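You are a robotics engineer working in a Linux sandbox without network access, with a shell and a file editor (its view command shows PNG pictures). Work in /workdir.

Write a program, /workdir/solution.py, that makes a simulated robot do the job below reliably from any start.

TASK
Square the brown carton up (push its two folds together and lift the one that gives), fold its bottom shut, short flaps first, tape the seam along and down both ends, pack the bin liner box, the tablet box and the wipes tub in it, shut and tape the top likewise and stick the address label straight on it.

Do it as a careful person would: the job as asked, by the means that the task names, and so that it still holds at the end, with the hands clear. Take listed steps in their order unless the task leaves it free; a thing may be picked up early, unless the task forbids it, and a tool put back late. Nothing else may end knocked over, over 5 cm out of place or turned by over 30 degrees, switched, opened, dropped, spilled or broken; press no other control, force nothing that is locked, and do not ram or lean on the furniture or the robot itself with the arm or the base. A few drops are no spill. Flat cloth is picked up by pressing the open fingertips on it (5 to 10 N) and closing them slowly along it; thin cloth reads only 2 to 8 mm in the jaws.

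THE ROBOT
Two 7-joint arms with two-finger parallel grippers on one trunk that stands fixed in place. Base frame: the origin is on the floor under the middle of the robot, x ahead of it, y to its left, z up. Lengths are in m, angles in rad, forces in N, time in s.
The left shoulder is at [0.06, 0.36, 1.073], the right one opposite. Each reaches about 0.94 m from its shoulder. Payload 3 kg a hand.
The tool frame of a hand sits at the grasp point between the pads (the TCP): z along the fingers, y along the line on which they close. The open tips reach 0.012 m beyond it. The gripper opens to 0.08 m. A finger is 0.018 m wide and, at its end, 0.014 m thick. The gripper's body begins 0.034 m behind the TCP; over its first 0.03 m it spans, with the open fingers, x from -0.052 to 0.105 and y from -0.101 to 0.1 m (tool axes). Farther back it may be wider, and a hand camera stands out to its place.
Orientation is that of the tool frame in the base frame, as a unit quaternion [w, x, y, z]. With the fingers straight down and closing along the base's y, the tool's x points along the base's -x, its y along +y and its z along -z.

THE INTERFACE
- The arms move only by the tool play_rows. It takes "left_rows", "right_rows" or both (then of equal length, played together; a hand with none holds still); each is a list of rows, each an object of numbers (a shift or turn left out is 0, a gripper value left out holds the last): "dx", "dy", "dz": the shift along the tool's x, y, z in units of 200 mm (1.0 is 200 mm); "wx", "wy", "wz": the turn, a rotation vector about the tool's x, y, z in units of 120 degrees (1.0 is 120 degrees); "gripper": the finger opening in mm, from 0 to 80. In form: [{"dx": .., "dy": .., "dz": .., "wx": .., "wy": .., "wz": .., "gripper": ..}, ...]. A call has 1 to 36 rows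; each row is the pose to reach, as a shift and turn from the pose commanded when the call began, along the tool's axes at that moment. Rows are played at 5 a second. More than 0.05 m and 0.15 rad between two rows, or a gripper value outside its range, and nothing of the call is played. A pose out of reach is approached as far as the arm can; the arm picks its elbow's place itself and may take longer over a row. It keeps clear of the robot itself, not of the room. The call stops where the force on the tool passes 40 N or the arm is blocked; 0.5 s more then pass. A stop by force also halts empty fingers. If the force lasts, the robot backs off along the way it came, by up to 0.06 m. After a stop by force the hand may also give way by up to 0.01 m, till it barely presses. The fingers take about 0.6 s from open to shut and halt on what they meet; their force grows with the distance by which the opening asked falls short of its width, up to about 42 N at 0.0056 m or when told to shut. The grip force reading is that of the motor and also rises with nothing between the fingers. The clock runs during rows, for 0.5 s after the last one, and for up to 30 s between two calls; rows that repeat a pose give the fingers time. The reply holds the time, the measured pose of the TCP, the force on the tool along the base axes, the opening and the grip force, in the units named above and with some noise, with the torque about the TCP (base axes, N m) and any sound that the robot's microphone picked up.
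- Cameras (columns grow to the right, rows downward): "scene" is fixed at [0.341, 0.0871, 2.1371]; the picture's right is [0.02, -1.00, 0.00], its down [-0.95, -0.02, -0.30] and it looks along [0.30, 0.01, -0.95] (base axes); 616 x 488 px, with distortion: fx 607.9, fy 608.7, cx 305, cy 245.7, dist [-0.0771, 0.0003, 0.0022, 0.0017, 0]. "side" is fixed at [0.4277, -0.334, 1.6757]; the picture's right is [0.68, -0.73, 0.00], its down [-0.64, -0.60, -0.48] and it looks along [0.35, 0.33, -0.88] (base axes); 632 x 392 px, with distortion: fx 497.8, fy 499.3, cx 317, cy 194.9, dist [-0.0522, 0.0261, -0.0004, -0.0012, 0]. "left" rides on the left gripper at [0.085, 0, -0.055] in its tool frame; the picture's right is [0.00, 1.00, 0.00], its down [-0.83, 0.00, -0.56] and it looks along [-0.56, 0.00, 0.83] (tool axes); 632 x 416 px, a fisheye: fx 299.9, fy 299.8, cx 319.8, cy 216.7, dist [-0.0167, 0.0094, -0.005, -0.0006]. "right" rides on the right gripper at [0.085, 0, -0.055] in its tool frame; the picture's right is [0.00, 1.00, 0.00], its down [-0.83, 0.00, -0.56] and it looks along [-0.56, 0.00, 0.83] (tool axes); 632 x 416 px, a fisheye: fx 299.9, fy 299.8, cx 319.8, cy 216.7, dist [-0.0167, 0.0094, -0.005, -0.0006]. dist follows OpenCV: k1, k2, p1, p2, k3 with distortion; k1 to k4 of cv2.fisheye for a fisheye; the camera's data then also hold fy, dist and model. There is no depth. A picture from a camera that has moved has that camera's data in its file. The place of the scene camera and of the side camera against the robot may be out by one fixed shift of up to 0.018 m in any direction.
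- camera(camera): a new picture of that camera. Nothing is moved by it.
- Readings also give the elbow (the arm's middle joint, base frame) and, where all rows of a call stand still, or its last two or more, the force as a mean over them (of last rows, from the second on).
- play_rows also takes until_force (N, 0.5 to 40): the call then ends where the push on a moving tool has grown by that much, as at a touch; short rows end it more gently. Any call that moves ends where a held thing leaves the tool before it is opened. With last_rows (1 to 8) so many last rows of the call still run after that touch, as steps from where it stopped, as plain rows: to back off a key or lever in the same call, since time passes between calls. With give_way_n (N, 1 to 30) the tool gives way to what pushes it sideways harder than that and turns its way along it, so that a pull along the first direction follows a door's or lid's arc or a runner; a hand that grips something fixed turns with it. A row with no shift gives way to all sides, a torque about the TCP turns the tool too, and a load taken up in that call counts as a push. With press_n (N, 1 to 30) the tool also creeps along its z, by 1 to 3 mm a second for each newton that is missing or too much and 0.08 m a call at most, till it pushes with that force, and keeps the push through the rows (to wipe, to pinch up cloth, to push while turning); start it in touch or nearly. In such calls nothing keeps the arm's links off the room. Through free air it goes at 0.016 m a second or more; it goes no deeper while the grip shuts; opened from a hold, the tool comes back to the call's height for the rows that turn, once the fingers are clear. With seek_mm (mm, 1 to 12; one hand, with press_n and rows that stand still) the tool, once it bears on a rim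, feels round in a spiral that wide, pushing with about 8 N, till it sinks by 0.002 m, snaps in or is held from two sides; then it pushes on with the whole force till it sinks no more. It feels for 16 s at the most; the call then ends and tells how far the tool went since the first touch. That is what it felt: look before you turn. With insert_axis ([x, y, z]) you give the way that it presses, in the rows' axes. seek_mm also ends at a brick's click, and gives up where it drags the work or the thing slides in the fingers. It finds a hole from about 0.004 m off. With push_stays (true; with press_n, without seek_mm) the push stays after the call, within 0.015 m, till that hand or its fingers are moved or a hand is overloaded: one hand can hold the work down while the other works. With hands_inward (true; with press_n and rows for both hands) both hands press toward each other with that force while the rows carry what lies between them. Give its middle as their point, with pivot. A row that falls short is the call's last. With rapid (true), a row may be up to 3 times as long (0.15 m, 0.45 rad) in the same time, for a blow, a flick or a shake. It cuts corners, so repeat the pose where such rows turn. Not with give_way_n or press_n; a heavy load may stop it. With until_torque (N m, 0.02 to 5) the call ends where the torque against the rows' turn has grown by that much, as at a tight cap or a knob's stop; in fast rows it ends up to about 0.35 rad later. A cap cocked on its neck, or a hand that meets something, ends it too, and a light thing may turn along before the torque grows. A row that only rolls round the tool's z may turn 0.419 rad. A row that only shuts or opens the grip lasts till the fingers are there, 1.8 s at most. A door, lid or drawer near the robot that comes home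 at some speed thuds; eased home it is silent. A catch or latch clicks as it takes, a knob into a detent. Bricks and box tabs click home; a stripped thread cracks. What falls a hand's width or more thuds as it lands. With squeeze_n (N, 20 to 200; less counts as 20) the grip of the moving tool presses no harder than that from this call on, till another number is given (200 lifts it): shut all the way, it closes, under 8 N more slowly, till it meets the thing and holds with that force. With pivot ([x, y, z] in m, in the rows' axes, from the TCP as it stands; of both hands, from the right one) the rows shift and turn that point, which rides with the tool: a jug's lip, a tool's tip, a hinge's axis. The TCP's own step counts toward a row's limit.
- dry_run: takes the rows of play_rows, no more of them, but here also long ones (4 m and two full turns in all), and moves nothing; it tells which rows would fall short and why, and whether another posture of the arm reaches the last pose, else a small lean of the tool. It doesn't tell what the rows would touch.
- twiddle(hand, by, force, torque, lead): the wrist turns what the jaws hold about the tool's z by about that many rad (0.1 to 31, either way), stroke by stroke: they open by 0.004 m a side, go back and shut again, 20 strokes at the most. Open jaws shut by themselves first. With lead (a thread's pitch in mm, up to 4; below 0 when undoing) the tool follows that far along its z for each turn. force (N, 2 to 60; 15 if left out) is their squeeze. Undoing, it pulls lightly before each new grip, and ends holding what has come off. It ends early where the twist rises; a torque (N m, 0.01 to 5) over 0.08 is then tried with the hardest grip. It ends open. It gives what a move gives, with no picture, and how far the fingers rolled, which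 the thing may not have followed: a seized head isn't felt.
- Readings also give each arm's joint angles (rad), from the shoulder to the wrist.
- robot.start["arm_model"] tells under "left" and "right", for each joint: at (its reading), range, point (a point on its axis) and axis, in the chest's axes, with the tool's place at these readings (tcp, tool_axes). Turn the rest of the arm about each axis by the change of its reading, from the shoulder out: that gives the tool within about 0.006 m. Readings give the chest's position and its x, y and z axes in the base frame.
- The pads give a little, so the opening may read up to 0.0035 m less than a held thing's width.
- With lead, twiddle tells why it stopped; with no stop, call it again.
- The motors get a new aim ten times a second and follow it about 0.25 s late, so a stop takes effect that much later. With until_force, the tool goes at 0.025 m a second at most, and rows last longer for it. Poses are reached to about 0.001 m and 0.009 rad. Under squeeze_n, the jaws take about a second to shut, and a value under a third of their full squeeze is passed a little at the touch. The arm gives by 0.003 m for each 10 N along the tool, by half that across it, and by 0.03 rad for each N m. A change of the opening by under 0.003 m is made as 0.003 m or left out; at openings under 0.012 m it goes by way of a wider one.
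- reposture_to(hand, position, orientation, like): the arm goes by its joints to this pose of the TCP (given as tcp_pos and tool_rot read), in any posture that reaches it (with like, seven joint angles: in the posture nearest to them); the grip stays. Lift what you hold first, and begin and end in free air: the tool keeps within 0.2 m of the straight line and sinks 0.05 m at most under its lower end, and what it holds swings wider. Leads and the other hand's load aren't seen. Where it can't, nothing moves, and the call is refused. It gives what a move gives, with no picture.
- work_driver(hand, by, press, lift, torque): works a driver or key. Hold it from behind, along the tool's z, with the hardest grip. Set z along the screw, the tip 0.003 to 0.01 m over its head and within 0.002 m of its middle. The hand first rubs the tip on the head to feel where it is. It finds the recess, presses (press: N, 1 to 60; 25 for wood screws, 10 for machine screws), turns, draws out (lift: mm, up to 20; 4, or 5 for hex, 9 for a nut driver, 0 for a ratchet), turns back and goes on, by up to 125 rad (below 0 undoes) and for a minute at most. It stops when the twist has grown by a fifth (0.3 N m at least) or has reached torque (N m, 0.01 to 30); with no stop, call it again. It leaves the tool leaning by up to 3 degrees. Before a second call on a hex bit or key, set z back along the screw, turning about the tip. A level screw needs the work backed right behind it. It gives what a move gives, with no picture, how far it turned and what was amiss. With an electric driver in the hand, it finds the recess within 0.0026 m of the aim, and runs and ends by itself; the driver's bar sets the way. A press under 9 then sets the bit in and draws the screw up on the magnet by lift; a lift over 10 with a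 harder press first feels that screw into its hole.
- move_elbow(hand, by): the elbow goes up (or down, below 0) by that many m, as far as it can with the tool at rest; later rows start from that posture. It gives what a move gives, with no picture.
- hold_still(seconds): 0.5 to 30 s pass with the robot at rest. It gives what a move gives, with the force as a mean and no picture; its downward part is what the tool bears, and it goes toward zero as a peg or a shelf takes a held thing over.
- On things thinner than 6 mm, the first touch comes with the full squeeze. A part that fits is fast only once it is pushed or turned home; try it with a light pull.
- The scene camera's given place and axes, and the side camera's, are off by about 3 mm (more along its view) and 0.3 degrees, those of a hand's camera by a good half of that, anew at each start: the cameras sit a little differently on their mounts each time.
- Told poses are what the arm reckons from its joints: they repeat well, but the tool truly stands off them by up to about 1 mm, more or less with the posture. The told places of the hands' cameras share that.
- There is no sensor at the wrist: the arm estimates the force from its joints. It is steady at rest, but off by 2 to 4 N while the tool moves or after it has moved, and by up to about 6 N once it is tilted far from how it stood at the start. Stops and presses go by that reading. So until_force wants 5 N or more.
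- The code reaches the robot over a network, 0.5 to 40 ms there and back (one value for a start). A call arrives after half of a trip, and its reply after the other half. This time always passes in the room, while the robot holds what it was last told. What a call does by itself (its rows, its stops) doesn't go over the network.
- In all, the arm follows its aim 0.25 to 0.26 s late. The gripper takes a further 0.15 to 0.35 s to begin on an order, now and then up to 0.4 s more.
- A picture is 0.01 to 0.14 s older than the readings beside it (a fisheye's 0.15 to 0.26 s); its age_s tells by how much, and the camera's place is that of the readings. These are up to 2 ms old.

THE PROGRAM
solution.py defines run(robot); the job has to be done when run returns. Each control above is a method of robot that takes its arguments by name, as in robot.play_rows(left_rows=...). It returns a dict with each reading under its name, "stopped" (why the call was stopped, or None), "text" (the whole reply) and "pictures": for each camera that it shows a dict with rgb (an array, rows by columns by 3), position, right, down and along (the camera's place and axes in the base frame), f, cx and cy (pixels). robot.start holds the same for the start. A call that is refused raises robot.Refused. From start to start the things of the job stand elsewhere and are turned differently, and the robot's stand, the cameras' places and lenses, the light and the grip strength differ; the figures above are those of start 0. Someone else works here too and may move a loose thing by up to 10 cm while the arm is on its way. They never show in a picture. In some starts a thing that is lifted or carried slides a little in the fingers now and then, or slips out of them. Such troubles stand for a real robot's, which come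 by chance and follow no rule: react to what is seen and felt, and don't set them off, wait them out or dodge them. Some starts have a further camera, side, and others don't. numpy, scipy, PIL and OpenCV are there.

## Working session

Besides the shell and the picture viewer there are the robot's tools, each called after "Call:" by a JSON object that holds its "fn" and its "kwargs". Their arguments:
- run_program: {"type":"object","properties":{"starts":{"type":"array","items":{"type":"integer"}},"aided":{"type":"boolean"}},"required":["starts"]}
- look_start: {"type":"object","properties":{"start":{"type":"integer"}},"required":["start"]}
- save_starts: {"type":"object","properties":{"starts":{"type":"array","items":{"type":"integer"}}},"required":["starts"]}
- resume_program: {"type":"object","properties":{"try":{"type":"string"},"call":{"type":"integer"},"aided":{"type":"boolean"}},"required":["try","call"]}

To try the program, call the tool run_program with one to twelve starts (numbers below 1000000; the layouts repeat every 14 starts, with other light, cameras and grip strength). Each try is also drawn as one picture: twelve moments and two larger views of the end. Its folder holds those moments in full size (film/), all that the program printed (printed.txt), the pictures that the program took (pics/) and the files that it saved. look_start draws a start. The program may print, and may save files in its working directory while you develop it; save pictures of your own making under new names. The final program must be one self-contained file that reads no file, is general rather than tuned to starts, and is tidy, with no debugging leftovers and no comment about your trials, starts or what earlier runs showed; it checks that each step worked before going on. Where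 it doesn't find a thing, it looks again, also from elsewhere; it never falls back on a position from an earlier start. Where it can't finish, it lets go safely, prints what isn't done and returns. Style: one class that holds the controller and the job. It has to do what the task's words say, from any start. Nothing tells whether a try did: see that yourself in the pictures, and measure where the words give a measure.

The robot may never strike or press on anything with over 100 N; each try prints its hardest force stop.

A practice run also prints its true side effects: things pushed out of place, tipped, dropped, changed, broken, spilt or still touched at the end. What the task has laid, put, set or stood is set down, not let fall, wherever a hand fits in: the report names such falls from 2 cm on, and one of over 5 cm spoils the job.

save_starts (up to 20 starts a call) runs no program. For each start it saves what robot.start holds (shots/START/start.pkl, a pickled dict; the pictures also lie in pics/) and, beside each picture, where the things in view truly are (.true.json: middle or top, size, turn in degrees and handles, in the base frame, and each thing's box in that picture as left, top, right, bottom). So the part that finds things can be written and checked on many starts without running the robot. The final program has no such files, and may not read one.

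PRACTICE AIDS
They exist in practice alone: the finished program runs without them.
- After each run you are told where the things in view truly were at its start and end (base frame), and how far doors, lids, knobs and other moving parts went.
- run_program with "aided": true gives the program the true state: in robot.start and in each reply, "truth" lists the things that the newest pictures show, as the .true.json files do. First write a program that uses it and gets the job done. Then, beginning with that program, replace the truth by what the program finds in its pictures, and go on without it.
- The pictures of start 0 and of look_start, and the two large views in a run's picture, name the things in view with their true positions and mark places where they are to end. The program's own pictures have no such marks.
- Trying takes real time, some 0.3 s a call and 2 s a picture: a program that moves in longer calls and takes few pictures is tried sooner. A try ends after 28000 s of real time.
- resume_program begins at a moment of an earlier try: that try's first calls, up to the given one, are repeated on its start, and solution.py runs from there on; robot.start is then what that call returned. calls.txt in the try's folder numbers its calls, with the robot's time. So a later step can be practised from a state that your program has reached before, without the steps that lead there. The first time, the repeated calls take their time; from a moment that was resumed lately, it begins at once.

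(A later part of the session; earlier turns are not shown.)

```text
truly, at the start (base frame, m): brown carton middle [0.74, 0.025, 0.752], turned -90.0 degrees; bin liner box middle [0.708, 0.396, 0.772], turned 97.0 degrees; brown carton inside top [0.695, 0.025, 0.828], turned -90.0 degrees; tablet box middle [0.768, 0.261, 0.775], turned -127.0 degrees; wipes tub middle [0.607, 0.333, 0.785], turned 42.0 degrees; address label middle [0.875, 0.31, 0.825], turned -90.0 degrees; brown carton back bottom flap middle [0.651, -0.125, 0.761], turned to 0.0 degrees (shut 90.0, open 0.0); brown carton left bottom flap middle [0.655, 0.06, 0.758], turned to 0.0 degrees (shut 90.0, open 0.0); brown carton front bottom flap middle [0.651, 0.025, 0.752], turned to 0.0 degrees (shut 90.0, open 0.0)
truly, at the end (base frame, m): brown carton middle [0.666, -0.127, 0.802], turned -178.0 degrees; bin liner box middle [0.6, -0.062, 0.78], turned 92.0 degrees; brown carton inside top [0.664, -0.051, 0.758], turned -178.0 degrees; tablet box middle [0.673, -0.078, 0.778], turned 92.0 degrees; wipes tub middle [0.659, -0.007, 0.789], turned 135.0 degrees; address label middle [0.654, -0.012, 0.855], turned -87.0 degrees; brown carton back top flap middle [0.66, -0.012, 0.853], turned to 90.2 degrees (shut 90.0, open 0.0); brown carton front top flap middle [0.665, -0.089, 0.853], turned to 90.2 degrees (shut 90.0, open 0.0); brown carton back wall middle [0.658, 0.026, 0.802], turned to 91.2 degrees (shut 90.0, open 0.0); brown carton right top flap middle [0.589, -0.052, 0.849], turned to 89.9 degrees (shut 90.0, open 0.0); brown carton left top flap middle [0.736, -0.049, 0.849], turned to 89.9 degrees (shut 90.0, open 0.0); brown carton right wall middle [0.551, -0.054,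 0.802], turned to 88.8 degrees (shut 90.0, open 0.0); brown carton left wall middle [0.774, -0.047, 0.802], turned to 88.8 degrees (shut 90.0, open 0.0); brown carton back bottom flap middle [0.66, -0.012, 0.752], turned to 90.0 degrees (shut 90.0, open 0.0); brown carton front bottom flap middle [0.665, -0.089, 0.752], turned to 90.0 degrees (shut 90.0, open 0.0); red tape gun middle [0.751, -0.382, 0.779], turned 12.0 degrees
truly, parts that move: brown carton back bottom flap turns from 90 (shut) to 0 (open) degrees: 0 at the start, -74.4 to 90.3 on the way, 90 at the end; brown carton left bottom flap turns from 90 (shut) to 0 (open) degrees: 0 at the start, 0 to 107.7 on the way, 89.7 at the end; brown carton front bottom flap turns from 90 (shut) to 0 (open) degrees: 0 at the start, -74.8 to 90.3 on the way, 90 at the end; brown carton left wall turns from 90 (shut) to 0 (open) degrees: 2 at the start, 2 to 134.9 on the way, 88.8 at the end; brown carton back wall turns from 90 (shut) to 0 (open) degrees: 178 at the start, 45.1 to 178 on the way, 91.2 at the end; brown carton left top flap turns from 90 (shut) to 0 (open) degrees: 0 at the start, 0 to 107.3 on the way, 89.9 at the end; brown carton back top flap turns from 90 (shut) to 0 (open) degrees: 0 at the start, -74.4 to 90.3 on the way, 90.2 at the end; brown carton front top flap turns from 90 (shut) to 0 (open) degrees: 0 at the start, -74.5 to 90.3 on the way, 90.2 at the end
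The carton is packed, taped and labelled.

start 141: the program ran to its end; ended at 923 s after 383 calls; force stops 0; side effects: none; picture: runs/091_start141/film.png
truly, at the start (base frame, m): brown carton middle [0.74, 0.025, 0.752], turned -90.0 degrees; bin liner box middle [0.655, 0.329, 0.772], turned 119.0 degrees; brown carton inside top [0.695, 0.025, 0.828], turned -90.0 degrees; tablet box middle [0.798, 0.194, 0.775], turned -126.0 degrees; wipes tub middle [0.719, 0.227, 0.785], turned 177.0 degrees; address label middle [0.875, 0.31, 0.825], turned -90.0 degrees; brown carton back bottom flap middle [0.651, -0.125, 0.761], turned to 0.0 degrees (shut 90.0, open 0.0); brown carton right bottom flap middle [0.655, -0.16, 0.754], turned to -0.0 degrees (shut 90.0, open 0.0); brown carton front bottom flap middle [0.651, 0.025, 0.752], turned to 0.0 degrees (shut 90.0, open 0.0); brown carton left bottom flap middle [0.655, 0.06, 0.758], turned to 0.0 degrees (shut 90.0, open 0.0); brown carton back wall middle [0.74, -0.125, 0.761], turned to 178.0 degrees (shut 90.0, open 0.0); brown carton right wall middle [0.74, -0.161, 0.754], turned to 2.0 degrees (shut 90.0, open 0.0); brown carton left wall middle [0.74, 0.06, 0.758], turned to 2.0 degrees (shut 90.0, open 0.0); brown carton back top flap middle [0.829, -0.125, 0.761], turned to 0.0 degrees (shut 90.0, open 0.0); brown carton right top flap middle [0.825, -0.16, 0.754], turned to -0.0 degrees (shut 90.0, open 0.0); brown carton front top flap middle [0.829, 0.025, 0.752], turned to 0.0 degrees (shut 90.0, open 0.0)
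truly, at the end (base frame, m): brown carton middle [0.67, -0.176, 0.802], turned -177.0 degrees; bin liner box middle [0.605, -0.117, 0.78], turned -87.0 degrees; brown carton inside top [0.667, -0.099, 0.758], turned -177.0 degrees; tablet box middle [0.679, -0.13, 0.778], turned 93.0 degrees; wipes tub middle [0.664, -0.062, 0.789], turned -93.0 degrees; address label middle [0.656, -0.062, 0.855], turned -87.0 degrees; brown carton back top flap middle [0.664, -0.06, 0.853], turned to 90.2 degrees (shut 90.0, open 0.0); brown carton front top flap middle [0.669, -0.138, 0.853], turned to 90.2 degrees (shut 90.0, open 0.0); brown carton back wall middle [0.663, -0.022, 0.802], turned to 90.4 degrees (shut 90.0, open 0.0); brown carton left top flap middle [0.74, -0.096, 0.849], turned to 89.9 degrees (shut 90.0, open 0.0); brown carton right top flap middle [0.593, -0.102, 0.849], turned to 89.9 degrees (shut 90.0, open 0.0); red tape gun middle [0.752, -0.383, 0.779], turned 11.0 degrees; brown carton right wall middle [0.555, -0.104, 0.802], turned to 89.6 degrees (shut 90.0, open 0.0); brown carton left wall middle [0.778, -0.094, 0.802], turned to 89.6 degrees (shut 90.0, open 0.0); brown carton back bottom flap middle [0.664, -0.06, 0.752], turned to 90.0 degrees (shut 90.0, open 0.0); brown carton front bottom flap middle [0.669, -0.138, 0.752], turned to 90.0 degrees (shut 90.0, open 0.0)
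truly, parts that move: brown carton back bottom flap turns from 90 (shut) to 0 (open) degrees: 0 at the start, -73.1 to 90.3 on the way, 90 at the end; brown carton right bottom flap turns from 90 (shut) to 0 (open) degrees: -0 at the start, -0 to 107.2 on the way, 89.7 at the end; brown carton front bottom flap turns from 90 (shut) to 0 (open) degrees: 0 at the start, -74.6 to 90.3 on the way, 90 at the end; brown carton left bottom flap turns from 90 (shut) to 0 (open) degrees: 0 at the start, -0.8 to 106.7 on the way, 89.7 at the end; brown carton back wall turns from 90 (shut) to 0 (open) degrees: 178 at the start, 45.4 to 178 on the way, 90.4 at the end; brown carton right wall turns from 90 (shut) to 0 (open) degrees: 2 at the start, 2 to 134.6 on the way, 89.6 at the end; brown carton left wall turns from 90 (shut) to 0 (open) degrees: 2 at the start, 2 to 134.6 on the way, 89.6 at the end; brown carton back top flap turns from 90 (shut) to 0 (open) degrees: 0 at the start, -72.9 to 90.3 on the way, 90.2 at the end
The carton is packed, taped and labelled.

start 142: the program ran to its end; ended at 1041 s after 439 calls; force stops 0; side effects: none; picture: runs/091_start142/film.png
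truly, at the start (base frame, m): brown carton middle [0.668, -0.035, 0.752], turned -60.0 degrees; bin liner box middle [0.729, 0.339, 0.772], turned 157.0 degrees; brown carton inside top [0.629, -0.057, 0.828], turned -60.0 degrees; tablet box middle [0.764, 0.22, 0.775], turned -75.0 degrees; wipes tub middle [0.843, 0.211, 0.785], turned 99.0 degrees; address label middle [0.853, 0.32, 0.825], turned -87.0 degrees; brown carton left bottom flap middle [0.577, -0.046, 0.758], turned to 0.0 degrees (shut 90.0, open 0.0); brown carton front bottom flap middle [0.591, -0.079, 0.752], turned to 0.0 degrees (shut 90.0, open 0.0); brown carton left wall middle [0.65, -0.004, 0.758], turned to 2.0 degrees (shut 90.0, open 0.0); brown carton back bottom flap middle [0.665, -0.209, 0.761], turned to 0.0 degrees (shut 90.0, open 0.0); brown carton back wall middle [0.743, -0.165, 0.761], turned to 178.0 degrees (shut 90.0, open 0.0); brown carton left top flap middle [0.724, 0.038, 0.758], turned to 0.0 degrees (shut 90.0, open 0.0); brown carton front top flap middle [0.745, 0.01, 0.752], turned to 0.0 degrees (shut 90.0, open 0.0); brown carton back top flap middle [0.82, -0.12, 0.761], turned to 0.0 degrees (shut 90.0, open 0.0)
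truly, at the end (base frame, m): brown carton middle [0.663, -0.148, 0.802], turned -179.0 degrees; bin liner box middle [0.598, -0.087, 0.78], turned 92.0 degrees; brown carton inside top [0.661, -0.071, 0.758], turned -179.0 degrees; tablet box middle [0.671, -0.1, 0.778], turned 92.0 degrees; wipes tub middle [0.658, -0.029, 0.789], turned -170.0 degrees; address label middle [0.653, -0.037, 0.855], turned -88.0 degrees; brown carton back top flap middle [0.658, -0.033, 0.853], turned to 90.2 degrees (shut 90.0, open 0.0); brown carton front top flap middle [0.662, -0.11, 0.853], turned to 90.2 degrees (shut 90.0, open 0.0); brown carton back wall middle [0.657, 0.006, 0.802], turned to 91.0 degrees (shut 90.0, open 0.0); brown carton left top flap middle [0.734, -0.07, 0.849], turned to 89.9 degrees (shut 90.0, open 0.0); brown carton right top flap middle [0.587, -0.073, 0.849], turned to 89.9 degrees (shut 90.0, open 0.0); brown carton left wall middle [0.772, -0.068, 0.802], turned to 89.0 degrees (shut 90.0, open 0.0); brown carton right wall middle [0.548, -0.074, 0.802], turned to 89.0 degrees (shut 90.0, open 0.0); brown carton back bottom flap middle [0.658, -0.033, 0.752], turned to 90.0 degrees (shut 90.0, open 0.0); brown carton front bottom flap middle [0.662, -0.11, 0.752], turned to 90.0 degrees (shut 90.0, open 0.0); brown carton left bottom flap middle [0.734, -0.07, 0.755], turned to 89.7 degrees (shut 90.0, open 0.0)
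truly, parts that move: brown carton left bottom flap turns from 90 (shut) to 0 (open) degrees: 0 at the start, 0 to 107.6 on the way, 89.7 at the end; brown carton front bottom flap turns from 90 (shut) to 0 (open) degrees: 0 at the start, -74.1 to 90.3 on the way, 90 at the end; brown carton left wall turns from 90 (shut) to 0 (open) degrees: 2 at the start, 2 to 133.9 on the way, 89 at the end; brown carton back bottom flap turns from 90 (shut) to 0 (open) degrees: 0 at the start, -74 to 90.3 on the way, 90 at the end; brown carton back wall turns from 90 (shut) to 0 (open) degrees: 178 at the start, 46.1 to 178 on the way, 91 at the end; brown carton left top flap turns from 90 (shut) to 0 (open) degrees: 0 at the start, 0 to 107.2 on the way, 89.9 at the end; brown carton front top flap turns from 90 (shut) to 0 (open) degrees: 0 at the start, -74.5 to 90.3 on the way, 90.2 at the end; brown carton back top flap turns from 90 (shut) to 0 (open) degrees: 0 at the start, -73.9 to 90.3 on the way, 90.2 at the end
trouble in packing the goods : the arm was stopped: stopped in row 3 (left hand): the held thing left the tool; the commanded pose is now the
trouble in taping the top : the arm was stopped: stopped in row 17 (right hand): the held thing left the tool; the commanded pose is now t
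The carton is packed, taped and labelled.

start 143: the program ran to its end; ended at 891 s after 367 calls; force stops 0; side effects: none; picture: runs/091_start143/film.png
truly, at the start (base frame, m): brown carton middle [0.652, -0.002, 0.752], turned 74.0 degrees; bin liner box middle [0.676, 0.429, 0.772], turned -156.0 degrees; brown carton inside top [0.695, -0.014, 0.828], turned 74.0 degrees; tablet box middle [0.818, 0.35, 0.775], turned 46.0 degrees; wipes tub middle [0.628, 0.339, 0.785], turned -97.0 degrees; address label middle [0.928, 0.32, 0.825], turned -101.0 degrees; brown carton left top flap middle [0.561, -0.012, 0.758], turned to 0.0 degrees (shut 90.0, open 0.0); brown carton front top flap middle [0.567, 0.023, 0.752], turned to 0.0 degrees (shut 90.0, open 0.0); brown carton right top flap middle [0.621, 0.199, 0.754], turned to -0.0 degrees (shut 90.0, open 0.0); brown carton back top flap middle [0.608, 0.167, 0.761], turned to 0.0 degrees (shut 90.0, open 0.0); brown carton left wall middle [0.642, -0.036, 0.758], turned to 2.0 degrees (shut 90.0, open 0.0); brown carton back wall middle [0.693, 0.142, 0.761], turned to 178.0 degrees (shut 90.0, open 0.0); brown carton left bottom flap middle [0.724, -0.059, 0.758], turned to 0.0 degrees (shut 90.0, open 0.0)
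truly, at the end (base frame, m): brown carton middle [0.659, 0.015, 0.802], turned 1.0 degrees; bin liner box middle [0.598, -0.074, 0.78], turned -89.0 degrees; brown carton inside top [0.66, -0.062, 0.758], turned 1.0 degrees; tablet box middle [0.673, -0.087, 0.778], turned -89.0 degrees; wipes tub middle [0.66, -0.02, 0.789], turned -7.0 degrees; address label middle [0.652, -0.022, 0.855], turned -89.0 degrees; brown carton front top flap middle [0.659, -0.023, 0.853], turned to 90.3 degrees (shut 90.0, open 0.0); brown carton back top flap middle [0.661, -0.1, 0.853], turned to 90.0 degrees (shut 90.0, open 0.0); brown carton back wall middle [0.662, -0.139, 0.802], turned to 90.1 degrees (shut 90.0, open 0.0); brown carton left top flap middle [0.586, -0.063, 0.849], turned to 89.9 degrees (shut 90.0, open 0.0); brown carton right top flap middle [0.734, -0.06, 0.849], turned to 89.9 degrees (shut 90.0, open 0.0); brown carton left wall middle [0.548, -0.064, 0.802], turned to 89.9 degrees (shut 90.0, open 0.0); brown carton right wall middle [0.772, -0.06, 0.802], turned to 89.9 degrees (shut 90.0, open 0.0); brown carton back bottom flap middle [0.661, -0.1, 0.752], turned to 90.0 degrees (shut 90.0, open 0.0); brown carton front bottom flap middle [0.659, -0.023, 0.752], turned to 90.0 degrees (shut 90.0, open 0.0); brown carton left bottom flap middle [0.586, -0.063, 0.755], turned to 89.7 degrees (shut 90.0, open 0.0)
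truly, parts that move: brown carton left top flap turns from 90 (shut) to 0 (open) degrees: 0 at the start, -0.2 to 107.5 on the way, 89.9 at the end; brown carton front top flap turns from 90 (shut) to 0 (open) degrees: 0 at the start, -75.3 to 90.3 on the way, 90.3 at the end; brown carton right top flap turns from 90 (shut) to 0 (open) degrees: -0 at the start, -0 to 108.3 on the way, 89.9 at the end; brown carton back top flap turns from 90 (shut) to 0 (open) degrees: 0 at the start, -74.9 to 90.3 on the way, 90 at the end; brown carton left wall turns from 90 (shut) to 0 (open) degrees: 2 at the start, 2 to 135 on the way, 89.9 at the end; brown carton back wall turns from 90 (shut) to 0 (open) degrees: 178 at the start, 45 to 178 on the way, 90.1 at the end; brown carton left bottom flap turns from 90 (shut) to 0 (open) degrees: 0 at the start, 0 to 107.9 on the way, 89.7 at the end; brown carton back bottom flap turns from 90 (shut) to 0 (open) degrees: 0 at the start, -76 to 90.3 on the way, 90 at the end
The carton is packed, taped and labelled.

start 144: the program ran to its end; ended at 938 s after 387 calls; force stops 0; side effects: none; picture: runs/091_start144/film.png
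truly, at the start (base frame, m): bin liner box middle [0.675, 0.335, 0.772], turned 75.0 degrees; brown carton inside top [0.697, 0.035, 0.828], turned -110.0 degrees; tablet box middle [0.761, 0.21, 0.775], turned -21.0 degrees; wipes tub middle [0.634, 0.221, 0.785], turned -86.0 degrees; address label middle [0.88, 0.338, 0.825], turned -78.0 degrees; brown carton back bottom flap middle [0.604, -0.091, 0.761], turned to 0.0 degrees (shut 90.0, open 0.0); brown carton right bottom flap middle [0.595, -0.125, 0.754], turned to -0.0 degrees (shut 90.0, open 0.0); brown carton back wall middle [0.687, -0.122, 0.761], turned to 178.0 degrees (shut 90.0, open 0.0); brown carton right wall middle [0.675, -0.155, 0.754], turned to 2.0 degrees (shut 90.0, open 0.0); brown carton front bottom flap middle [0.655, 0.05, 0.752], turned to 0.0 degrees (shut 90.0, open 0.0); brown carton left bottom flap middle [0.671, 0.081, 0.758], turned to 0.0 degrees (shut 90.0, open 0.0); brown carton back top flap middle [0.771, -0.152, 0.761], turned to 0.0 degrees (shut 90.0, open 0.0); brown carton right top flap middle [0.755, -0.184, 0.754], turned to -0.0 degrees (shut 90.0, open 0.0); brown carton left wall middle [0.751, 0.052, 0.758], turned to 2.0 degrees (shut 90.0, open 0.0)
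truly, at the end (base frame, m): brown carton middle [0.664, -0.124, 0.802], turned -178.0 degrees; bin liner box middle [0.599, -0.059, 0.78], turned 91.0 degrees; brown carton inside top [0.662, -0.047, 0.758], turned -178.0 degrees; tablet box middle [0.673, -0.073, 0.778], turned -89.0 degrees; wipes tub middle [0.662, -0.006, 0.789], turned 5.0 degrees; address label middle [0.653, -0.009, 0.855], turned -87.0 degrees; brown carton back top flap middle [0.659, -0.009, 0.853], turned to 90.2 degrees (shut 90.0, open 0.0); brown carton front top flap middle [0.663, -0.086, 0.853], turned to 90.2 degrees (shut 90.0, open 0.0); brown carton back wall middle [0.658, 0.029, 0.802], turned to 90.8 degrees (shut 90.0, open 0.0); brown carton left top flap middle [0.735, -0.046, 0.849], turned to 89.9 degrees (shut 90.0, open 0.0); brown carton right top flap middle [0.587, -0.049, 0.849], turned to 89.9 degrees (shut 90.0, open 0.0); brown carton left wall middle [0.773, -0.044, 0.802], turned to 89.2 degrees (shut 90.0, open 0.0); brown carton back bottom flap middle [0.659, -0.009, 0.752], turned to 90.0 degrees (shut 90.0, open 0.0); brown carton right wall middle [0.549, -0.051, 0.802], turned to 89.2 degrees (shut 90.0, open 0.0); red tape gun middle [0.756, -0.346, 0.779], turned -7.0 degrees; brown carton front bottom flap middle [0.663, -0.086, 0.752], turned to 90.0 degrees (shut 90.0, open 0.0)
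truly, parts that move: brown carton back bottom flap turns from 90 (shut) to 0 (open) degrees: 0 at the start, -74.5 to 90.3 on the way, 90 at the end; brown carton right bottom flap turns from 90 (shut) to 0 (open) degrees: -0 at the start, -0 to 107.1 on the way, 89.7 at the end; brown carton back wall turns from 90 (shut) to 0 (open) degrees: 178 at the start, 45.3 to 178 on the way, 90.8 at the end; brown carton right wall turns from 90 (shut) to 0 (open) degrees: 2 at the start, 2 to 134.7 on the way, 89.2 at the end; brown carton front bottom flap turns from 90 (shut) to 0 (open) degrees: 0 at the start, -74.8 to 90.3 on the way, 90 at the end; brown carton left bottom flap turns from 90 (shut) to 0 (open) degrees: 0 at the start, 0 to 106.8 on the way, 89.7 at the end; brown carton back top flap turns from 90 (shut) to 0 (open) degrees: 0 at the start, -75.2 to 90.3 on the way, 90.2 at the end; brown carton right top flap turns from 90 (shut) to 0 (open) degrees: -0 at the start, -0 to 107.2 on the way, 89.9 at the end
The carton is packed, taped and labelled.

start 145: the program ran to its end; ended at 924 s after 379 calls; force stops 0; side effects: none; picture: runs/091_start145/film.png
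truly, at the start (base frame, m): brown carton middle [0.705, 0.005, 0.752], turned -93.0 degrees; bin liner box middle [0.695, 0.293, 0.772], turned 153.0 degrees; brown carton inside top [0.661, 0.008, 0.828], turned -93.0 degrees; tablet box middle [0.928, 0.144, 0.775], turned 61.0 degrees; wipes tub middle [0.607, 0.204, 0.785], turned -92.0 degrees; address label middle [0.857, 0.331, 0.825], turned -60.0 degrees; brown carton back bottom flap middle [0.608, -0.139, 0.761], turned to 0.0 degrees (shut 90.0, open 0.0); brown carton back wall middle [0.697, -0.144, 0.761], turned to 178.0 degrees (shut 90.0, open 0.0); brown carton front bottom flap middle [0.617, 0.01, 0.752], turned to 0.0 degrees (shut 90.0, open 0.0); brown carton back top flap middle [0.786, -0.149, 0.761], turned to 0.0 degrees (shut 90.0, open 0.0); brown carton left bottom flap middle [0.623, 0.045, 0.758], turned to 0.0 degrees (shut 90.0, open 0.0); brown carton left wall middle [0.707, 0.04, 0.758], turned to 2.0 degrees (shut 90.0, open 0.0); brown carton front top flap middle [0.794, 0.0, 0.752], turned to 0.0 degrees (shut 90.0, open 0.0); brown carton left top flap middle [0.792, 0.036, 0.758], turned to 0.0 degrees (shut 90.0, open 0.0); red tape gun middle [0.758, -0.416, 0.779], turned 24.0 degrees
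truly, at the end (base frame, m): brown carton middle [0.67, -0.137, 0.802], turned -178.0 degrees; bin liner box middle [0.604, -0.076, 0.78], turned 92.0 degrees; brown carton inside top [0.667, -0.061, 0.758], turned -178.0 degrees; tablet box middle [0.677, -0.089, 0.778], turned 92.0 degrees; wipes tub middle [0.664, -0.019, 0.789], turned 0.0 degrees; address label middle [0.658, -0.025, 0.855], turned -88.0 degrees; brown carton back top flap middle [0.664, -0.022, 0.853], turned to 90.2 degrees (shut 90.0, open 0.0); brown carton front top flap middle [0.668, -0.099, 0.853], turned to 90.2 degrees (shut 90.0, open 0.0); brown carton back wall middle [0.662, 0.016, 0.802], turned to 90.6 degrees (shut 90.0, open 0.0); brown carton left top flap middle [0.74, -0.058, 0.849], turned to 89.9 degrees (shut 90.0, open 0.0); brown carton right top flap middle [0.592, -0.063, 0.849], turned to 89.9 degrees (shut 90.0, open 0.0); brown carton left wall middle [0.778, -0.056, 0.802], turned to 89.4 degrees (shut 90.0, open 0.0); brown carton back bottom flap middle [0.664, -0.022, 0.752], turned to 90.0 degrees (shut 90.0, open 0.0); brown carton right wall middle [0.554, -0.065, 0.802], turned to 89.4 degrees (shut 90.0, open 0.0); brown carton front bottom flap middle [0.668, -0.099, 0.752], turned to 90.0 degrees (shut 90.0, open 0.0); red tape gun middle [0.76, -0.411, 0.779], turned 26.0 degrees
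truly, parts that move: brown carton back bottom flap turns from 90 (shut) to 0 (open) degrees: 0 at the start, -74.2 to 90.3 on the way, 90 at the end; brown carton back wall turns from 90 (shut) to 0 (open) degrees: 178 at the start, 45.8 to 178 on the way, 90.6 at the end; brown carton front bottom flap turns from 90 (shut) to 0 (open) degrees: 0 at the start, -74.2 to 90.3 on the way, 90 at the end; brown carton back top flap turns from 90 (shut) to 0 (open) degrees: 0 at the start, -74.4 to 90.3 on the way, 90.2 at the end; brown carton left bottom flap turns from 90 (shut) to 0 (open) degrees: 0 at the start, 0 to 107.8 on the way, 89.7 at the end; brown carton left wall turns from 90 (shut) to 0 (open) degrees: 2 at the start, 2 to 134.2 on the way, 89.4 at the end; brown carton front top flap turns from 90 (shut) to 0 (open) degrees: 0 at the start, -74.5 to 90.3 on the way, 90.2 at the end; brown carton left top flap turns from 90 (shut) to 0 (open) degrees: 0 at the start, 0 to 107.4 on the way, 89.9 at the end
The carton is packed, taped and labelled.

start 146: the program ran to its end; ended at 882 s after 359 calls; force stops 0; side effects: none; picture: runs/091_start146/film.png
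truly, at the start (base frame, m): brown carton middle [0.646, 0.1, 0.752], turned -79.0 degrees; bin liner box middle [0.703, 0.341, 0.772], turned 162.0 degrees; brown carton inside top [0.603, 0.092, 0.828], turned -79.0 degrees; tablet box middle [0.812, 0.156, 0.775], turned -143.0 degrees; wipes tub middle [0.591, 0.268, 0.785], turned -71.0 degrees; address label middle [0.832, 0.295, 0.825], turned -81.0 degrees; brown carton back bottom flap middle [0.587, -0.063, 0.761], turned to 0.0 degrees (shut 90.0, open 0.0); brown carton front bottom flap middle [0.559, 0.084, 0.752], turned to 0.0 degrees (shut 90.0, open 0.0); brown carton back wall middle [0.674, -0.047, 0.761], turned to 178.0 degrees (shut 90.0, open 0.0); brown carton left bottom flap middle [0.556, 0.119, 0.758], turned to 0.0 degrees (shut 90.0, open 0.0); brown carton left wall middle [0.64, 0.135, 0.758], turned to 2.0 degrees (shut 90.0, open 0.0); brown carton back top flap middle [0.762, -0.03, 0.761], turned to 0.0 degrees (shut 90.0, open 0.0); brown carton front top flap middle [0.734, 0.117, 0.752], turned to 0.0 degrees (shut 90.0, open 0.0); brown carton left top flap middle [0.723, 0.151, 0.758], turned to 0.0 degrees (shut 90.0, open 0.0); label feeder middle [0.857, 0.299, 0.787], turned -81.0 degrees
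truly, at the end (base frame, m): brown carton middle [0.664, -0.161, 0.802], turned -179.0 degrees; bin liner box middle [0.599, -0.097, 0.78], turned 91.0 degrees; brown carton inside top [0.663, -0.085, 0.758], turned -179.0 degrees; tablet box middle [0.672, -0.113, 0.778], turned 91.0 degrees; wipes tub middle [0.655, -0.042, 0.789], turned 21.0 degrees; address label middle [0.652, -0.048, 0.855], turned -89.0 degrees; brown carton back top flap middle [0.66, -0.046, 0.853], turned to 90.2 degrees (shut 90.0, open 0.0); brown carton front top flap middle [0.663, -0.123, 0.853], turned to 90.2 degrees (shut 90.0, open 0.0); brown carton back wall middle [0.66, -0.008, 0.802], turned to 91.0 degrees (shut 90.0, open 0.0); brown carton right top flap middle [0.588, -0.085, 0.849], turned to 89.9 degrees (shut 90.0, open 0.0); brown carton left top flap middle [0.735, -0.084, 0.849], turned to 89.9 degrees (shut 90.0, open 0.0); brown carton right wall middle [0.55, -0.086, 0.802], turned to 89.0 degrees (shut 90.0, open 0.0); brown carton back bottom flap middle [0.66, -0.046, 0.752], turned to 90.0 degrees (shut 90.0, open 0.0); brown carton front bottom flap middle [0.663, -0.123, 0.752], turned to 90.0 degrees (shut 90.0, open 0.0); brown carton left wall middle [0.774, -0.083, 0.802], turned to 89.0 degrees (shut 90.0, open 0.0); brown carton left bottom flap middle [0.735, -0.084, 0.755], turned to 89.7 degrees (shut 90.0, open 0.0)
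truly, parts that move: brown carton back bottom flap turns from 90 (shut) to 0 (open) degrees: 0 at the start, -74.8 to 90.3 on the way, 90 at the end; brown carton front bottom flap turns from 90 (shut) to 0 (open) degrees: 0 at the start, -75 to 90.3 on the way, 90 at the end; brown carton back wall turns from 90 (shut) to 0 (open) degrees: 178 at the start, 46 to 178 on the way, 91 at the end; brown carton left bottom flap turns from 90 (shut) to 0 (open) degrees: 0 at the start, 0 to 107.5 on the way, 89.7 at the end; brown carton left wall turns from 90 (shut) to 0 (open) degrees: 2 at the start, 2 to 134 on the way, 89 at the end; brown carton back top flap turns from 90 (shut) to 0 (open) degrees: 0 at the start, -74.2 to 90.3 on the way, 90.2 at the end; brown carton front top flap turns from 90 (shut) to 0 (open) degrees: 0 at the start, -74.9 to 90.3 on the way, 90.2 at the end; brown carton left top flap turns from 90 (shut) to 0 (open) degrees: 0 at the start, 0 to 108 on the way, 89.9 at the end
The carton is packed, taped and labelled.

start 147: the program ran to its end; ended at 1004 s after 416 calls; force stops 0; side effects: none; picture: runs/091_start147/film.png
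truly, at the start (base frame, m): brown carton middle [0.722, 0.032, 0.752], turned -96.0 degrees; bin liner box middle [0.742, 0.263, 0.772], turned -175.0 degrees; brown carton inside top [0.678, 0.037, 0.828], turned -96.0 degrees; tablet box middle [0.892, 0.251, 0.775], turned 127.0 degrees; wipes tub middle [0.637, 0.224, 0.785], turned 139.0 degrees; address label middle [0.775, 0.393, 0.825], turned -63.0 degrees; brown carton back bottom flap middle [0.617, -0.107, 0.761], turned to 0.0 degrees (shut 90.0, open 0.0); brown carton right bottom flap middle [0.618, -0.143, 0.754], turned to -0.0 degrees (shut 90.0, open 0.0); brown carton back wall middle [0.706, -0.117, 0.761], turned to 178.0 degrees (shut 90.0, open 0.0); brown carton right wall middle [0.702, -0.152, 0.754], turned to 2.0 degrees (shut 90.0, open 0.0); brown carton front bottom flap middle [0.634, 0.042, 0.752], turned to 0.0 degrees (shut 90.0, open 0.0); label feeder middle [0.798, 0.405, 0.787], turned -63.0 degrees; brown carton left bottom flap middle [0.641, 0.076, 0.758], turned to 0.0 degrees (shut 90.0, open 0.0); brown carton back top flap middle [0.794, -0.127, 0.761], turned to 0.0 degrees (shut 90.0, open 0.0); brown carton right top flap middle [0.786, -0.161, 0.754], turned to -0.0 degrees (shut 90.0, open 0.0); brown carton left wall middle [0.726, 0.067, 0.758], turned to 2.0 degrees (shut 90.0, open 0.0)
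truly, at the end (base frame, m): brown carton middle [0.671, -0.13, 0.802], turned -177.0 degrees; bin liner box middle [0.605, -0.068, 0.78], turned 93.0 degrees; brown carton inside top [0.668, -0.053, 0.758], turned -177.0 degrees; tablet box middle [0.68, -0.081, 0.778], turned -88.0 degrees; wipes tub middle [0.666, -0.012, 0.789], turned -128.0 degrees; address label middle [0.659, -0.013, 0.855], turned -88.0 degrees; brown carton front top flap middle [0.67, -0.091, 0.853], turned to 90.2 degrees (shut 90.0, open 0.0); brown carton back top flap middle [0.665, -0.014, 0.853], turned to 90.2 degrees (shut 90.0, open 0.0); brown carton back wall middle [0.663, 0.024, 0.802], turned to 90.3 degrees (shut 90.0, open 0.0); brown carton right top flap middle [0.594, -0.056, 0.849], turned to 89.9 degrees (shut 90.0, open 0.0); brown carton left top flap middle [0.741, -0.049, 0.849], turned to 89.9 degrees (shut 90.0, open 0.0); brown carton right wall middle [0.556, -0.058, 0.802], turned to 89.7 degrees (shut 90.0, open 0.0); brown carton left wall middle [0.779, -0.047, 0.802], turned to 89.7 degrees (shut 90.0, open 0.0); brown carton front bottom flap middle [0.67, -0.091, 0.752], turned to 90.0 degrees (shut 90.0, open 0.0); brown carton back bottom flap middle [0.665, -0.014, 0.752], turned to 90.0 degrees (shut 90.0, open 0.0); brown carton right bottom flap middle [0.594, -0.056, 0.755], turned to 89.7 degrees (shut 90.0, open 0.0)
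truly, parts that move: brown carton back bottom flap turns from 90 (shut) to 0 (open) degrees: 0 at the start, -74.1 to 90.3 on the way, 90 at the end; brown carton right bottom flap turns from 90 (shut) to 0 (open) degrees: -0 at the start, -0 to 106.9 on the way, 89.7 at the end; brown carton back wall turns from 90 (shut) to 0 (open) degrees: 178 at the start, 45.7 to 178 on the way, 90.3 at the end; brown carton right wall turns from 90 (shut) to 0 (open) degrees: 2 at the start, 2 to 134.3 on the way, 89.7 at the end; brown carton front bottom flap turns from 90 (shut) to 0 (open) degrees: 0 at the start, -73.2 to 90.3 on the way, 90 at the end; brown carton left bottom flap turns from 90 (shut) to 0 (open) degrees: 0 at the start, 0 to 106.1 on the way, 89.7 at the end; brown carton back top flap turns from 90 (shut) to 0 (open) degrees: 0 at the start, -74 to 90.3 on the way, 90.2 at the end; brown carton right top flap turns from 90 (shut) to 0 (open) degrees: -0 at the start, -0 to 107.2 on the way, 89.9 at the end
trouble in packing the goods : the arm was stopped: stopped in row 5 (left hand): the held thing left the tool; the commanded pose is now the
The carton is packed, taped and labelled.

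start 148: the program ran to its end; ended at 1002 s after 411 calls; force stops 0; side effects: none; picture: runs/091_start148/film.png
truly, at the start (base frame, m): brown carton middle [0.653, 0.034, 0.752], turned -91.0 degrees; bin liner box middle [0.627, 0.339, 0.772], turned -10.0 degrees; brown carton inside top [0.608, 0.035, 0.828], turned -91.0 degrees; tablet box middle [0.71, 0.444, 0.775], turned -8.0 degrees; wipes tub middle [0.618, 0.255, 0.785], turned -163.0 degrees; address label middle [0.791, 0.294, 0.825], turned -88.0 degrees; brown carton back wall middle [0.65, -0.115, 0.761], turned to 178.0 degrees (shut 90.0, open 0.0); brown carton back bottom flap middle [0.562, -0.114, 0.761], turned to 0.0 degrees (shut 90.0, open 0.0); brown carton left wall middle [0.653, 0.07, 0.758], turned to 2.0 degrees (shut 90.0, open 0.0); brown carton front bottom flap middle [0.564, 0.036, 0.752], turned to 0.0 degrees (shut 90.0, open 0.0); brown carton back top flap middle [0.739, -0.117, 0.761], turned to 0.0 degrees (shut 90.0, open 0.0); brown carton left bottom flap middle [0.568, 0.071, 0.758], turned to 0.0 degrees (shut 90.0, open 0.0); brown carton front top flap middle [0.741, 0.033, 0.752], turned to 0.0 degrees (shut 90.0, open 0.0); brown carton left top flap middle [0.738, 0.068, 0.758], turned to 0.0 degrees (shut 90.0, open 0.0)
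truly, at the end (base frame, m): brown carton middle [0.668, -0.117, 0.802], turned -177.0 degrees; bin liner box middle [0.602, -0.055, 0.78], turned -87.0 degrees; brown carton inside top [0.664, -0.04, 0.758], turned -177.0 degrees; tablet box middle [0.675, -0.068, 0.778], turned -88.0 degrees; wipes tub middle [0.661, 0.0, 0.789], turned -131.0 degrees; address label middle [0.655, -0.004, 0.855], turned -88.0 degrees; brown carton back top flap middle [0.662, -0.002, 0.853], turned to 90.2 degrees (shut 90.0, open 0.0); brown carton front top flap middle [0.666, -0.079, 0.853], turned to 90.2 degrees (shut 90.0, open 0.0); brown carton back wall middle [0.66, 0.036, 0.802], turned to 90.3 degrees (shut 90.0, open 0.0); brown carton left top flap middle [0.737, -0.037, 0.849], turned to 89.9 degrees (shut 90.0, open 0.0); brown carton right top flap middle [0.59, -0.044, 0.849], turned to 89.9 degrees (shut 90.0, open 0.0); brown carton left wall middle [0.775, -0.035, 0.802], turned to 89.7 degrees (shut 90.0, open 0.0); brown carton right wall middle [0.552, -0.046, 0.802], turned to 89.7 degrees (shut 90.0, open 0.0); brown carton front bottom flap middle [0.666, -0.079, 0.752], turned to 90.0 degrees (shut 90.0, open 0.0); brown carton back bottom flap middle [0.662, -0.002, 0.752], turned to 90.0 degrees (shut 90.0, open 0.0); brown carton left bottom flap middle [0.737, -0.037, 0.755], turned to 89.7 degrees (shut 90.0, open 0.0)
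truly, parts that move: brown carton back wall turns from 90 (shut) to 0 (open) degrees: 178 at the start, 45.7 to 178 on the way, 90.3 at the end; brown carton back bottom flap turns from 90 (shut) to 0 (open) degrees: 0 at the start, -74.9 to 90.3 on the way, 90 at the end; brown carton left wall turns from 90 (shut) to 0 (open) degrees: 2 at the start, 2 to 134.3 on the way, 89.7 at the end; brown carton front bottom flap turns from 90 (shut) to 0 (open) degrees: 0 at the start, -74.2 to 90.3 on the way, 90 at the end; brown carton back top flap turns from 90 (shut) to 0 (open) degrees: 0 at the start, -74.8 to 90.3 on the way, 90.2 at the end; brown carton left bottom flap turns from 90 (shut) to 0 (open) degrees: 0 at the start, 0 to 106.7 on the way, 89.7 at the end; brown carton front top flap turns from 90 (shut) to 0 (open) degrees: 0 at the start, -74.5 to 90.3 on the way, 90.2 at the end; brown carton left top flap turns from 90 (shut) to 0 (open) degrees: 0 at the start, 0 to 108.1 on the way, 89.9 at the end
trouble in taping the bottom : the tape gun is caught at the far edge
The carton is packed, taped and labelled.
```

```bash
cd /workdir/runs/091_start148; awk '/stage 8/{f=1} /stage 9/{f=0} f' log.txt | grep -v "TRUE\|travel\|pic \|FIT" | sed 's/ T\[[^]]*\] q\[[^]]*\]//g; s/|l [^|]*|r/|r/' | cut -c1-150 | sed -n '6,75p'; grep -h "HOLD" ../091_*/log.txt | awk '{print $2,$3,$4}' | tr '\n' ';'
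```

```text
125 t321 hold_flaps_shut:1368<lay_strip:1380  |l [573 -49 941] F[-0.6 0.1 11.9] w33.5 g0
   SPOT tape gun True [  0.7274  -0.3638 -12.8261   0.307    0.125    0.058 ] sc 1.00 err [0.4 -0.8] 0.2 z0.779 tilt 0
130 t328 take_gun:1334<lay_strip:1381  |r [784 -377 840] F[-1.2 0.4 -0.2] w35.6 g0
131 t331 take_gun:1335<lay_strip:1381  |r [784 -376 780] F[-1.1 1.2 0.0] w35.6 g0
132 t332 jaws:581<take_gun:1336  |r [784 -376 780] F[-1.9 0.9 0.0] w21.8 g42
133 t338 take_gun:1338<lay_strip:1381  |r [740 -380 969] F[-4.1 2.3 -7.8] w21.8 g43
   HOLD [58.0 0.0 1.1] sc 0.98
135 t345 lay_strip:1388<tape:1435  |r [800 -44 1116] F[0.1 3.5 -6.7] w22.6 g43
136 t347 run_roller:1354<lay_strip:1390  |r [768 -44 1117] F[2.8 3.9 -8.9] w24.8 g43
!!! TROUBLE the tape gun is caught at the far edge
137 t354 put_gun_back:1347<attempt:1551  |r [784 -376 810] F[-2.2 2.4 -3.7] w21.8 g43
138 t357 put_gun_back:1349<attempt:1551  |r [785 -376 771] F[-0.7 1.3 -0.2] w21.8 g43
     >> stopped in row 9 (right hand): the force on the tool changed by as much as was asked; the commanded pose now lies on the row's line, as far al
139 t358 jaws:581<release:586  |r [785 -375 770] F[0.7 1.7 -0.5] w35.9 g0
   SPOT tape gun True [  0.8098  -0.3811 -11.8327   0.307    0.125    0.058 ] sc 0.92 err [-2.2 -0.1] 0.2 z0.779 tilt 0
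142 t363 jaws:581<release:586  |l [572 -50 946] F[-1.7 0.5 5.6] w50.2 g0
143 t364 jaws:581<release:586  |r [787 -377 920] F[-0.4 1.7 0.1] w79.8 g0
144 t366 attempt:1551<let_go:1541  |r [788 -377 970] F[-1.0 0.9 -2.4] w79.8 g0
146 t370 unwind:607<attempt:1551 reposture_to |l [580 330 1100] F[0.1 -1.3 1.3] w50.3 g0
147 t372 unwind:607<attempt:1551 reposture_to |r [580 -330 1100] F[-1.1 1.2 0.0] w79.8 g0
=== stage 8 taping the bottom after call 147
   GUN sc 0.84 {'name': 'red tape gun', 'centre': [0.907, -0.384, 0.779], 'size': [0.307, 0.125, 0.058], 'yaw': -12.0, 'tilt': 0, 'foot_top_z': [0.75,
   GUN at [818 -381 777] u [0.98 -0.20 -0.01] v [0.20 0.98 0.04] w [0.00 -0.05 1.00]
160 t404 recover_gun:1307<tape:1430  |r [842 -386 778] F[-1.5 0.1 0.2] w44.8 g0
161 t405 jaws:581<recover_gun:1307  |r [842 -386 778] F[-1.2 1.8 -0.4] w21.8 g43
162 t407 recover_gun:1311<tape:1430  |r [842 -386 807] F[-0.6 1.2 -5.4] w21.8 g43
164 t412 recover_gun:1314<tape:1430  |r [753 -368 777] F[0.1 0.4 -2.0] w21.8 g43
     >> stopped in row 15 (right hand): the force on the tool changed by as much as was asked; the commanded pose now lies on the row's line, as far a
165 t414 jaws:581<recover_gun:1315  |r [752 -369 777] F[-1.2 1.5 -0.8] w44.9 g0
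166 t417 recover_gun:1316<tape:1430  |r [752 -368 866] F[-0.1 0.9 -1.7] w44.9 g0
   SPOT tape gun True [  0.7236  -0.3622 -11.6902   0.307    0.125    0.058 ] sc 1.00 err [0.6 -0.2] 0.3 z0.779 tilt 0
173 t431 hold_flaps_shut:1368<lay_strip:1380  |l [571 -48 982] F[0.0 -0.7 0.1] w69.0 g0
174 t432 hold_flaps_shut:1368<lay_strip:1380  |l [571 -49 976] F[0.1 -0.8 -0.1] w58.0 g0
175 t434 hold_flaps_shut:1368<lay_strip:1380  |l [570 -49 969] F[0.1 -3.0 2.8] w47.0 g0
176 t435 hold_flaps_shut:1368<lay_strip:1380  |l [571 -49 959] F[-1.6 -2.4 4.8] w38.2 g0
177 t436 hold_flaps_shut:1368<lay_strip:1380  |l [571 -49 941] F[-0.9 -0.9 9.8] w33.6 g0
   SPOT tape gun True [  0.7238  -0.3627 -11.7595   0.307    0.125    0.058 ] sc 1.00 err [0.8 -0.7] 0.2 z0.779 tilt 0
182 t444 take_gun:1334<lay_strip:1381  |r [781 -374 840] F[0.2 1.7 -1.6] w36.4 g0
183 t446 take_gun:1335<lay_strip:1381  |r [781 -375 780] F[-0.6 2.4 0.6] w36.4 g0
184 t448 jaws:581<take_gun:1336  |r [780 -375 780] F[-2.2 1.2 3.6] w21.8 g43
185 t454 take_gun:1338<lay_strip:1381  |r [741 -380 969] F[-5.0 3.2 -8.2] w21.8 g43
   HOLD [58.0 0.1 0.2] sc 0.97
187 t460 lay_strip:1388<tape:1435  |r [798 -48 1118] F[-3.3 2.3 1.0] w21.8 g43
     >> heard: rip, rip, rip
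188 t462 run_roller:1354<lay_strip:1390  |r [765 -47 1118] F[-1.5 2.8 -0.2] w21.8 g43
     >> heard: rip
189 t463 lay_strip:1394<tape:1435  |l [570 -48 965] F[0.2 -2.0 -1.0] w34.2 g0
190 t468 lay_strip:1395<tape:1435  |l [646 10 954] F[0.6 -0.4 -0.8] w0.0 g32
191 t469 lay_strip:1396<tape:1435  |l [646 9 943] F[-4.2 0.4 14.8] w0.0 g32
192 t474 run_roller:1354<lay_strip:1397  |r [610 -46 1118] F[-2.1 3.3 -0.7] w21.8 g43
     >> heard: rip, rip, rip
193 t477 run_roller:1354<lay_strip:1398  |r [440 -46 1067] F[-2.9 3.2 -0.3] w21.8 g43
     >> heard: rip
194 t480 run_roller:1354<lay_strip:1401  |r [370 -44 954] F[-14.6 3.6 -5.6] w21.8 g43
     >> heard: rip
195 t484 run_roller:1354<lay_strip:1403  |r [452 -45 1030] F[-11.1 2.4 -9.5] w21.8 g43
     >> heard: rip, snap
196 t491 put_gun_back:1347<lay_strip:1406  |r [784 -376 808] F[-1.9 1.1 -6.1] w21.8 g43
197 t494 put_gun_back:1349<lay_strip:1406  |r [784 -376 781] F[-0.2 1.1 -3.3] w21.8 g43
     >> stopped in row 8 (right hand): the force on the tool changed by as much as was asked; the commanded pose now lies on the row's line, as far al
198 t494 jaws:581<release:586  |r [784 -376 781] F[-0.6 1.2 -0.6] w35.9 g0
   SPOT tape gun True [  0.7289  -0.3641 -12.1405   0.307    0.125    0.058 ] sc 1.00 err [0.9 -0.1] 0.9 z0.779 tilt 0
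201 t499 lay_strip:1407<tape:1435  |l [648 41 1003] F[1.2 -1.2 -0.5] w0.0 g32
205 t506 seam_is_taped:1419<tape:1432  |l [662 276 1092] F[1.6 -1.3 -0.5] w80.0 g0
   TAPED True [0.32 0.62 0.70 0.38]
   TAPED True [0.41 0.73 0.77 0.45]
   TAPED True [0.32 0.43 0.40 0.30]
[58.0 -0.1 0.3];[58.0 -0.6 0.3];[58.0 0.4 0.6];[58.0 0.4 0.3];[58.0 0.5 0.5];[58.0 0.5 0.8];[58.0 0.2 0.5];[58.0 0.3 0.3];[58.0 -0.9 -3.0];[58.0 -0.4 -0.2];[58.0 0.3 0.4];[58.0 0.9 0.7];[58.0 1.1 -5.3];[58.0 0.2 -2.3];[58.0 0.0 0.4];[58.0 0.4 0.3];[58.0 0.2 0.6];[58.0 -0.1 0.6];[58.0 1.0 -8.9];[58.0 0.9 -9.1];[58.0 0.6 0.1];[58.0 0.7 0.6];[58.0 0.0 1.1];[58.0 0.1 0.2];[58.0 -0.3 0.8];
```

```bash
cd /workdir/dev; cat fake.py | cut -c1-220
```

```text
"""dry logic test: ideal robot, truth-free; finds crashes and unreachable poses"""
exec(open('/workdir/dev/vt.py').read())
import kin
class Fake:
    class Refused(Exception): pass
    def __init__(s):
        s.start=pickle.load(open('/workdir/shots/0/start.pkl','rb')); s.st={k:v for k,v in s.start.items() if k!='pictures'}; s.t=0; s.worst=(0,)
    def play_rows(s,**kw):
        for h in SIDE:
            if h+'_rows' not in kw: continue
            p=np.array(s.st[h+'_tcp_pos']); R=kin.qmat(s.st[h+'_tool_rot']); pp,RR=p,R
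            for r in kw[h+'_rows']:
                p1=p+R@[r['dx'],r['dy'],r['dz']]*0.2; R1=R@Rotation.from_rotvec(np.array([r['wx'],r['wy'],r['wz']])*120,degrees=True).as_matrix()
                assert np.linalg.norm(p1-pp)<0.05 and Rotation.from_matrix(RR.T@R1).magnitude()<0.15,(p1-pp,Rotation.from_matrix(RR.T@R1).magnitude())
                pp,RR=p1,R1; s.worst=max(s.worst,(round(stretch(h,(p1,R1)),3),h,tuple(p1.round(3))))
            s.st[h+'_tcp_pos']=p1; s.st[h+'_tool_rot']=kin.mquat(R1); n=len(kw[h+'_rows'])
        s.t+=n*0.2+0.5
        return {**s.st,'stopped':None,'text':''}
    def hold_still(s,seconds): s.t+=seconds; return {}
class J(CartonPacker):
    k=0
    def picture(s,h): return None
    def spot_thing(s,n,p): return True
    def match_carton(s,*a): return s.carton.astype(float),1
    def force(s,h):
        s.k+=1; return np.array([0,SIDE[h]*s.k*5.,0])*s.sg
    def jaws(s,h,o,**k):
        super().jaws(h,o,**k); import inspect; f=inspect.stack()[1]; return f.frame.f_locals.get('width',0.022)
    def drag_to_bench(s):
        try: super().drag_to_bench()
        except RuntimeError: s.carton=np.array([BENCH_X-0.005,s.bench,np.sign(s.carton[2])*90,2])
def layout(n):
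    T={}
    for f in glob.glob(f'/workdir/shots/{n}/pics/*.true.json'):
        for t in json.load(open(f))['things']: T[t['name']]=t
    return T
if __name__=='__main__':
  for n in map(int,sys.argv[1:]):
    T=layout(n); r=Fake(); j=J(r); j.places={k:np.array([*T[k]["centre"][:2],wrap(T[k]["yaw"]+90*(k==LABEL),180),*SIZES[k][0]]) for k in SIZES if k!=GUN}; j.places[GUN]=np.array([0.66,-0.419,10,*SIZES[GUN][0]])
    c=T.get('brown carton',dict(centre=[0.7,0.025],yaw=-90)); j.carton=np.r_[(spot(c['centre'])+heading(c['yaw'])*0.075)[:2],c['yaw'],2]; o=f'{n}'; t0=time.time()
    P=j.pick; moved=[]
    def pick(name,grips):
        g=P(name,grips); moved.append((name[:3],g)); return g
    j.pick=pick
    for name,step in j.steps()[1:]:
        r.worst=(0,); j.sg=1 if 'squar' not in name else 1
        try: step()
        except RuntimeError as e: o+=f'\n  {name}: {e}'
        if r.worst[0]>0.70: o+=f'\n  {name} {r.worst[0]} {r.worst[1]} {[float(v) for v in r.worst[2]]}'
    print(o,f'\n  bench {j.bench:.3f} t {r.t:.0f} cpu {time.time()-t0:.0f}',moved)
```

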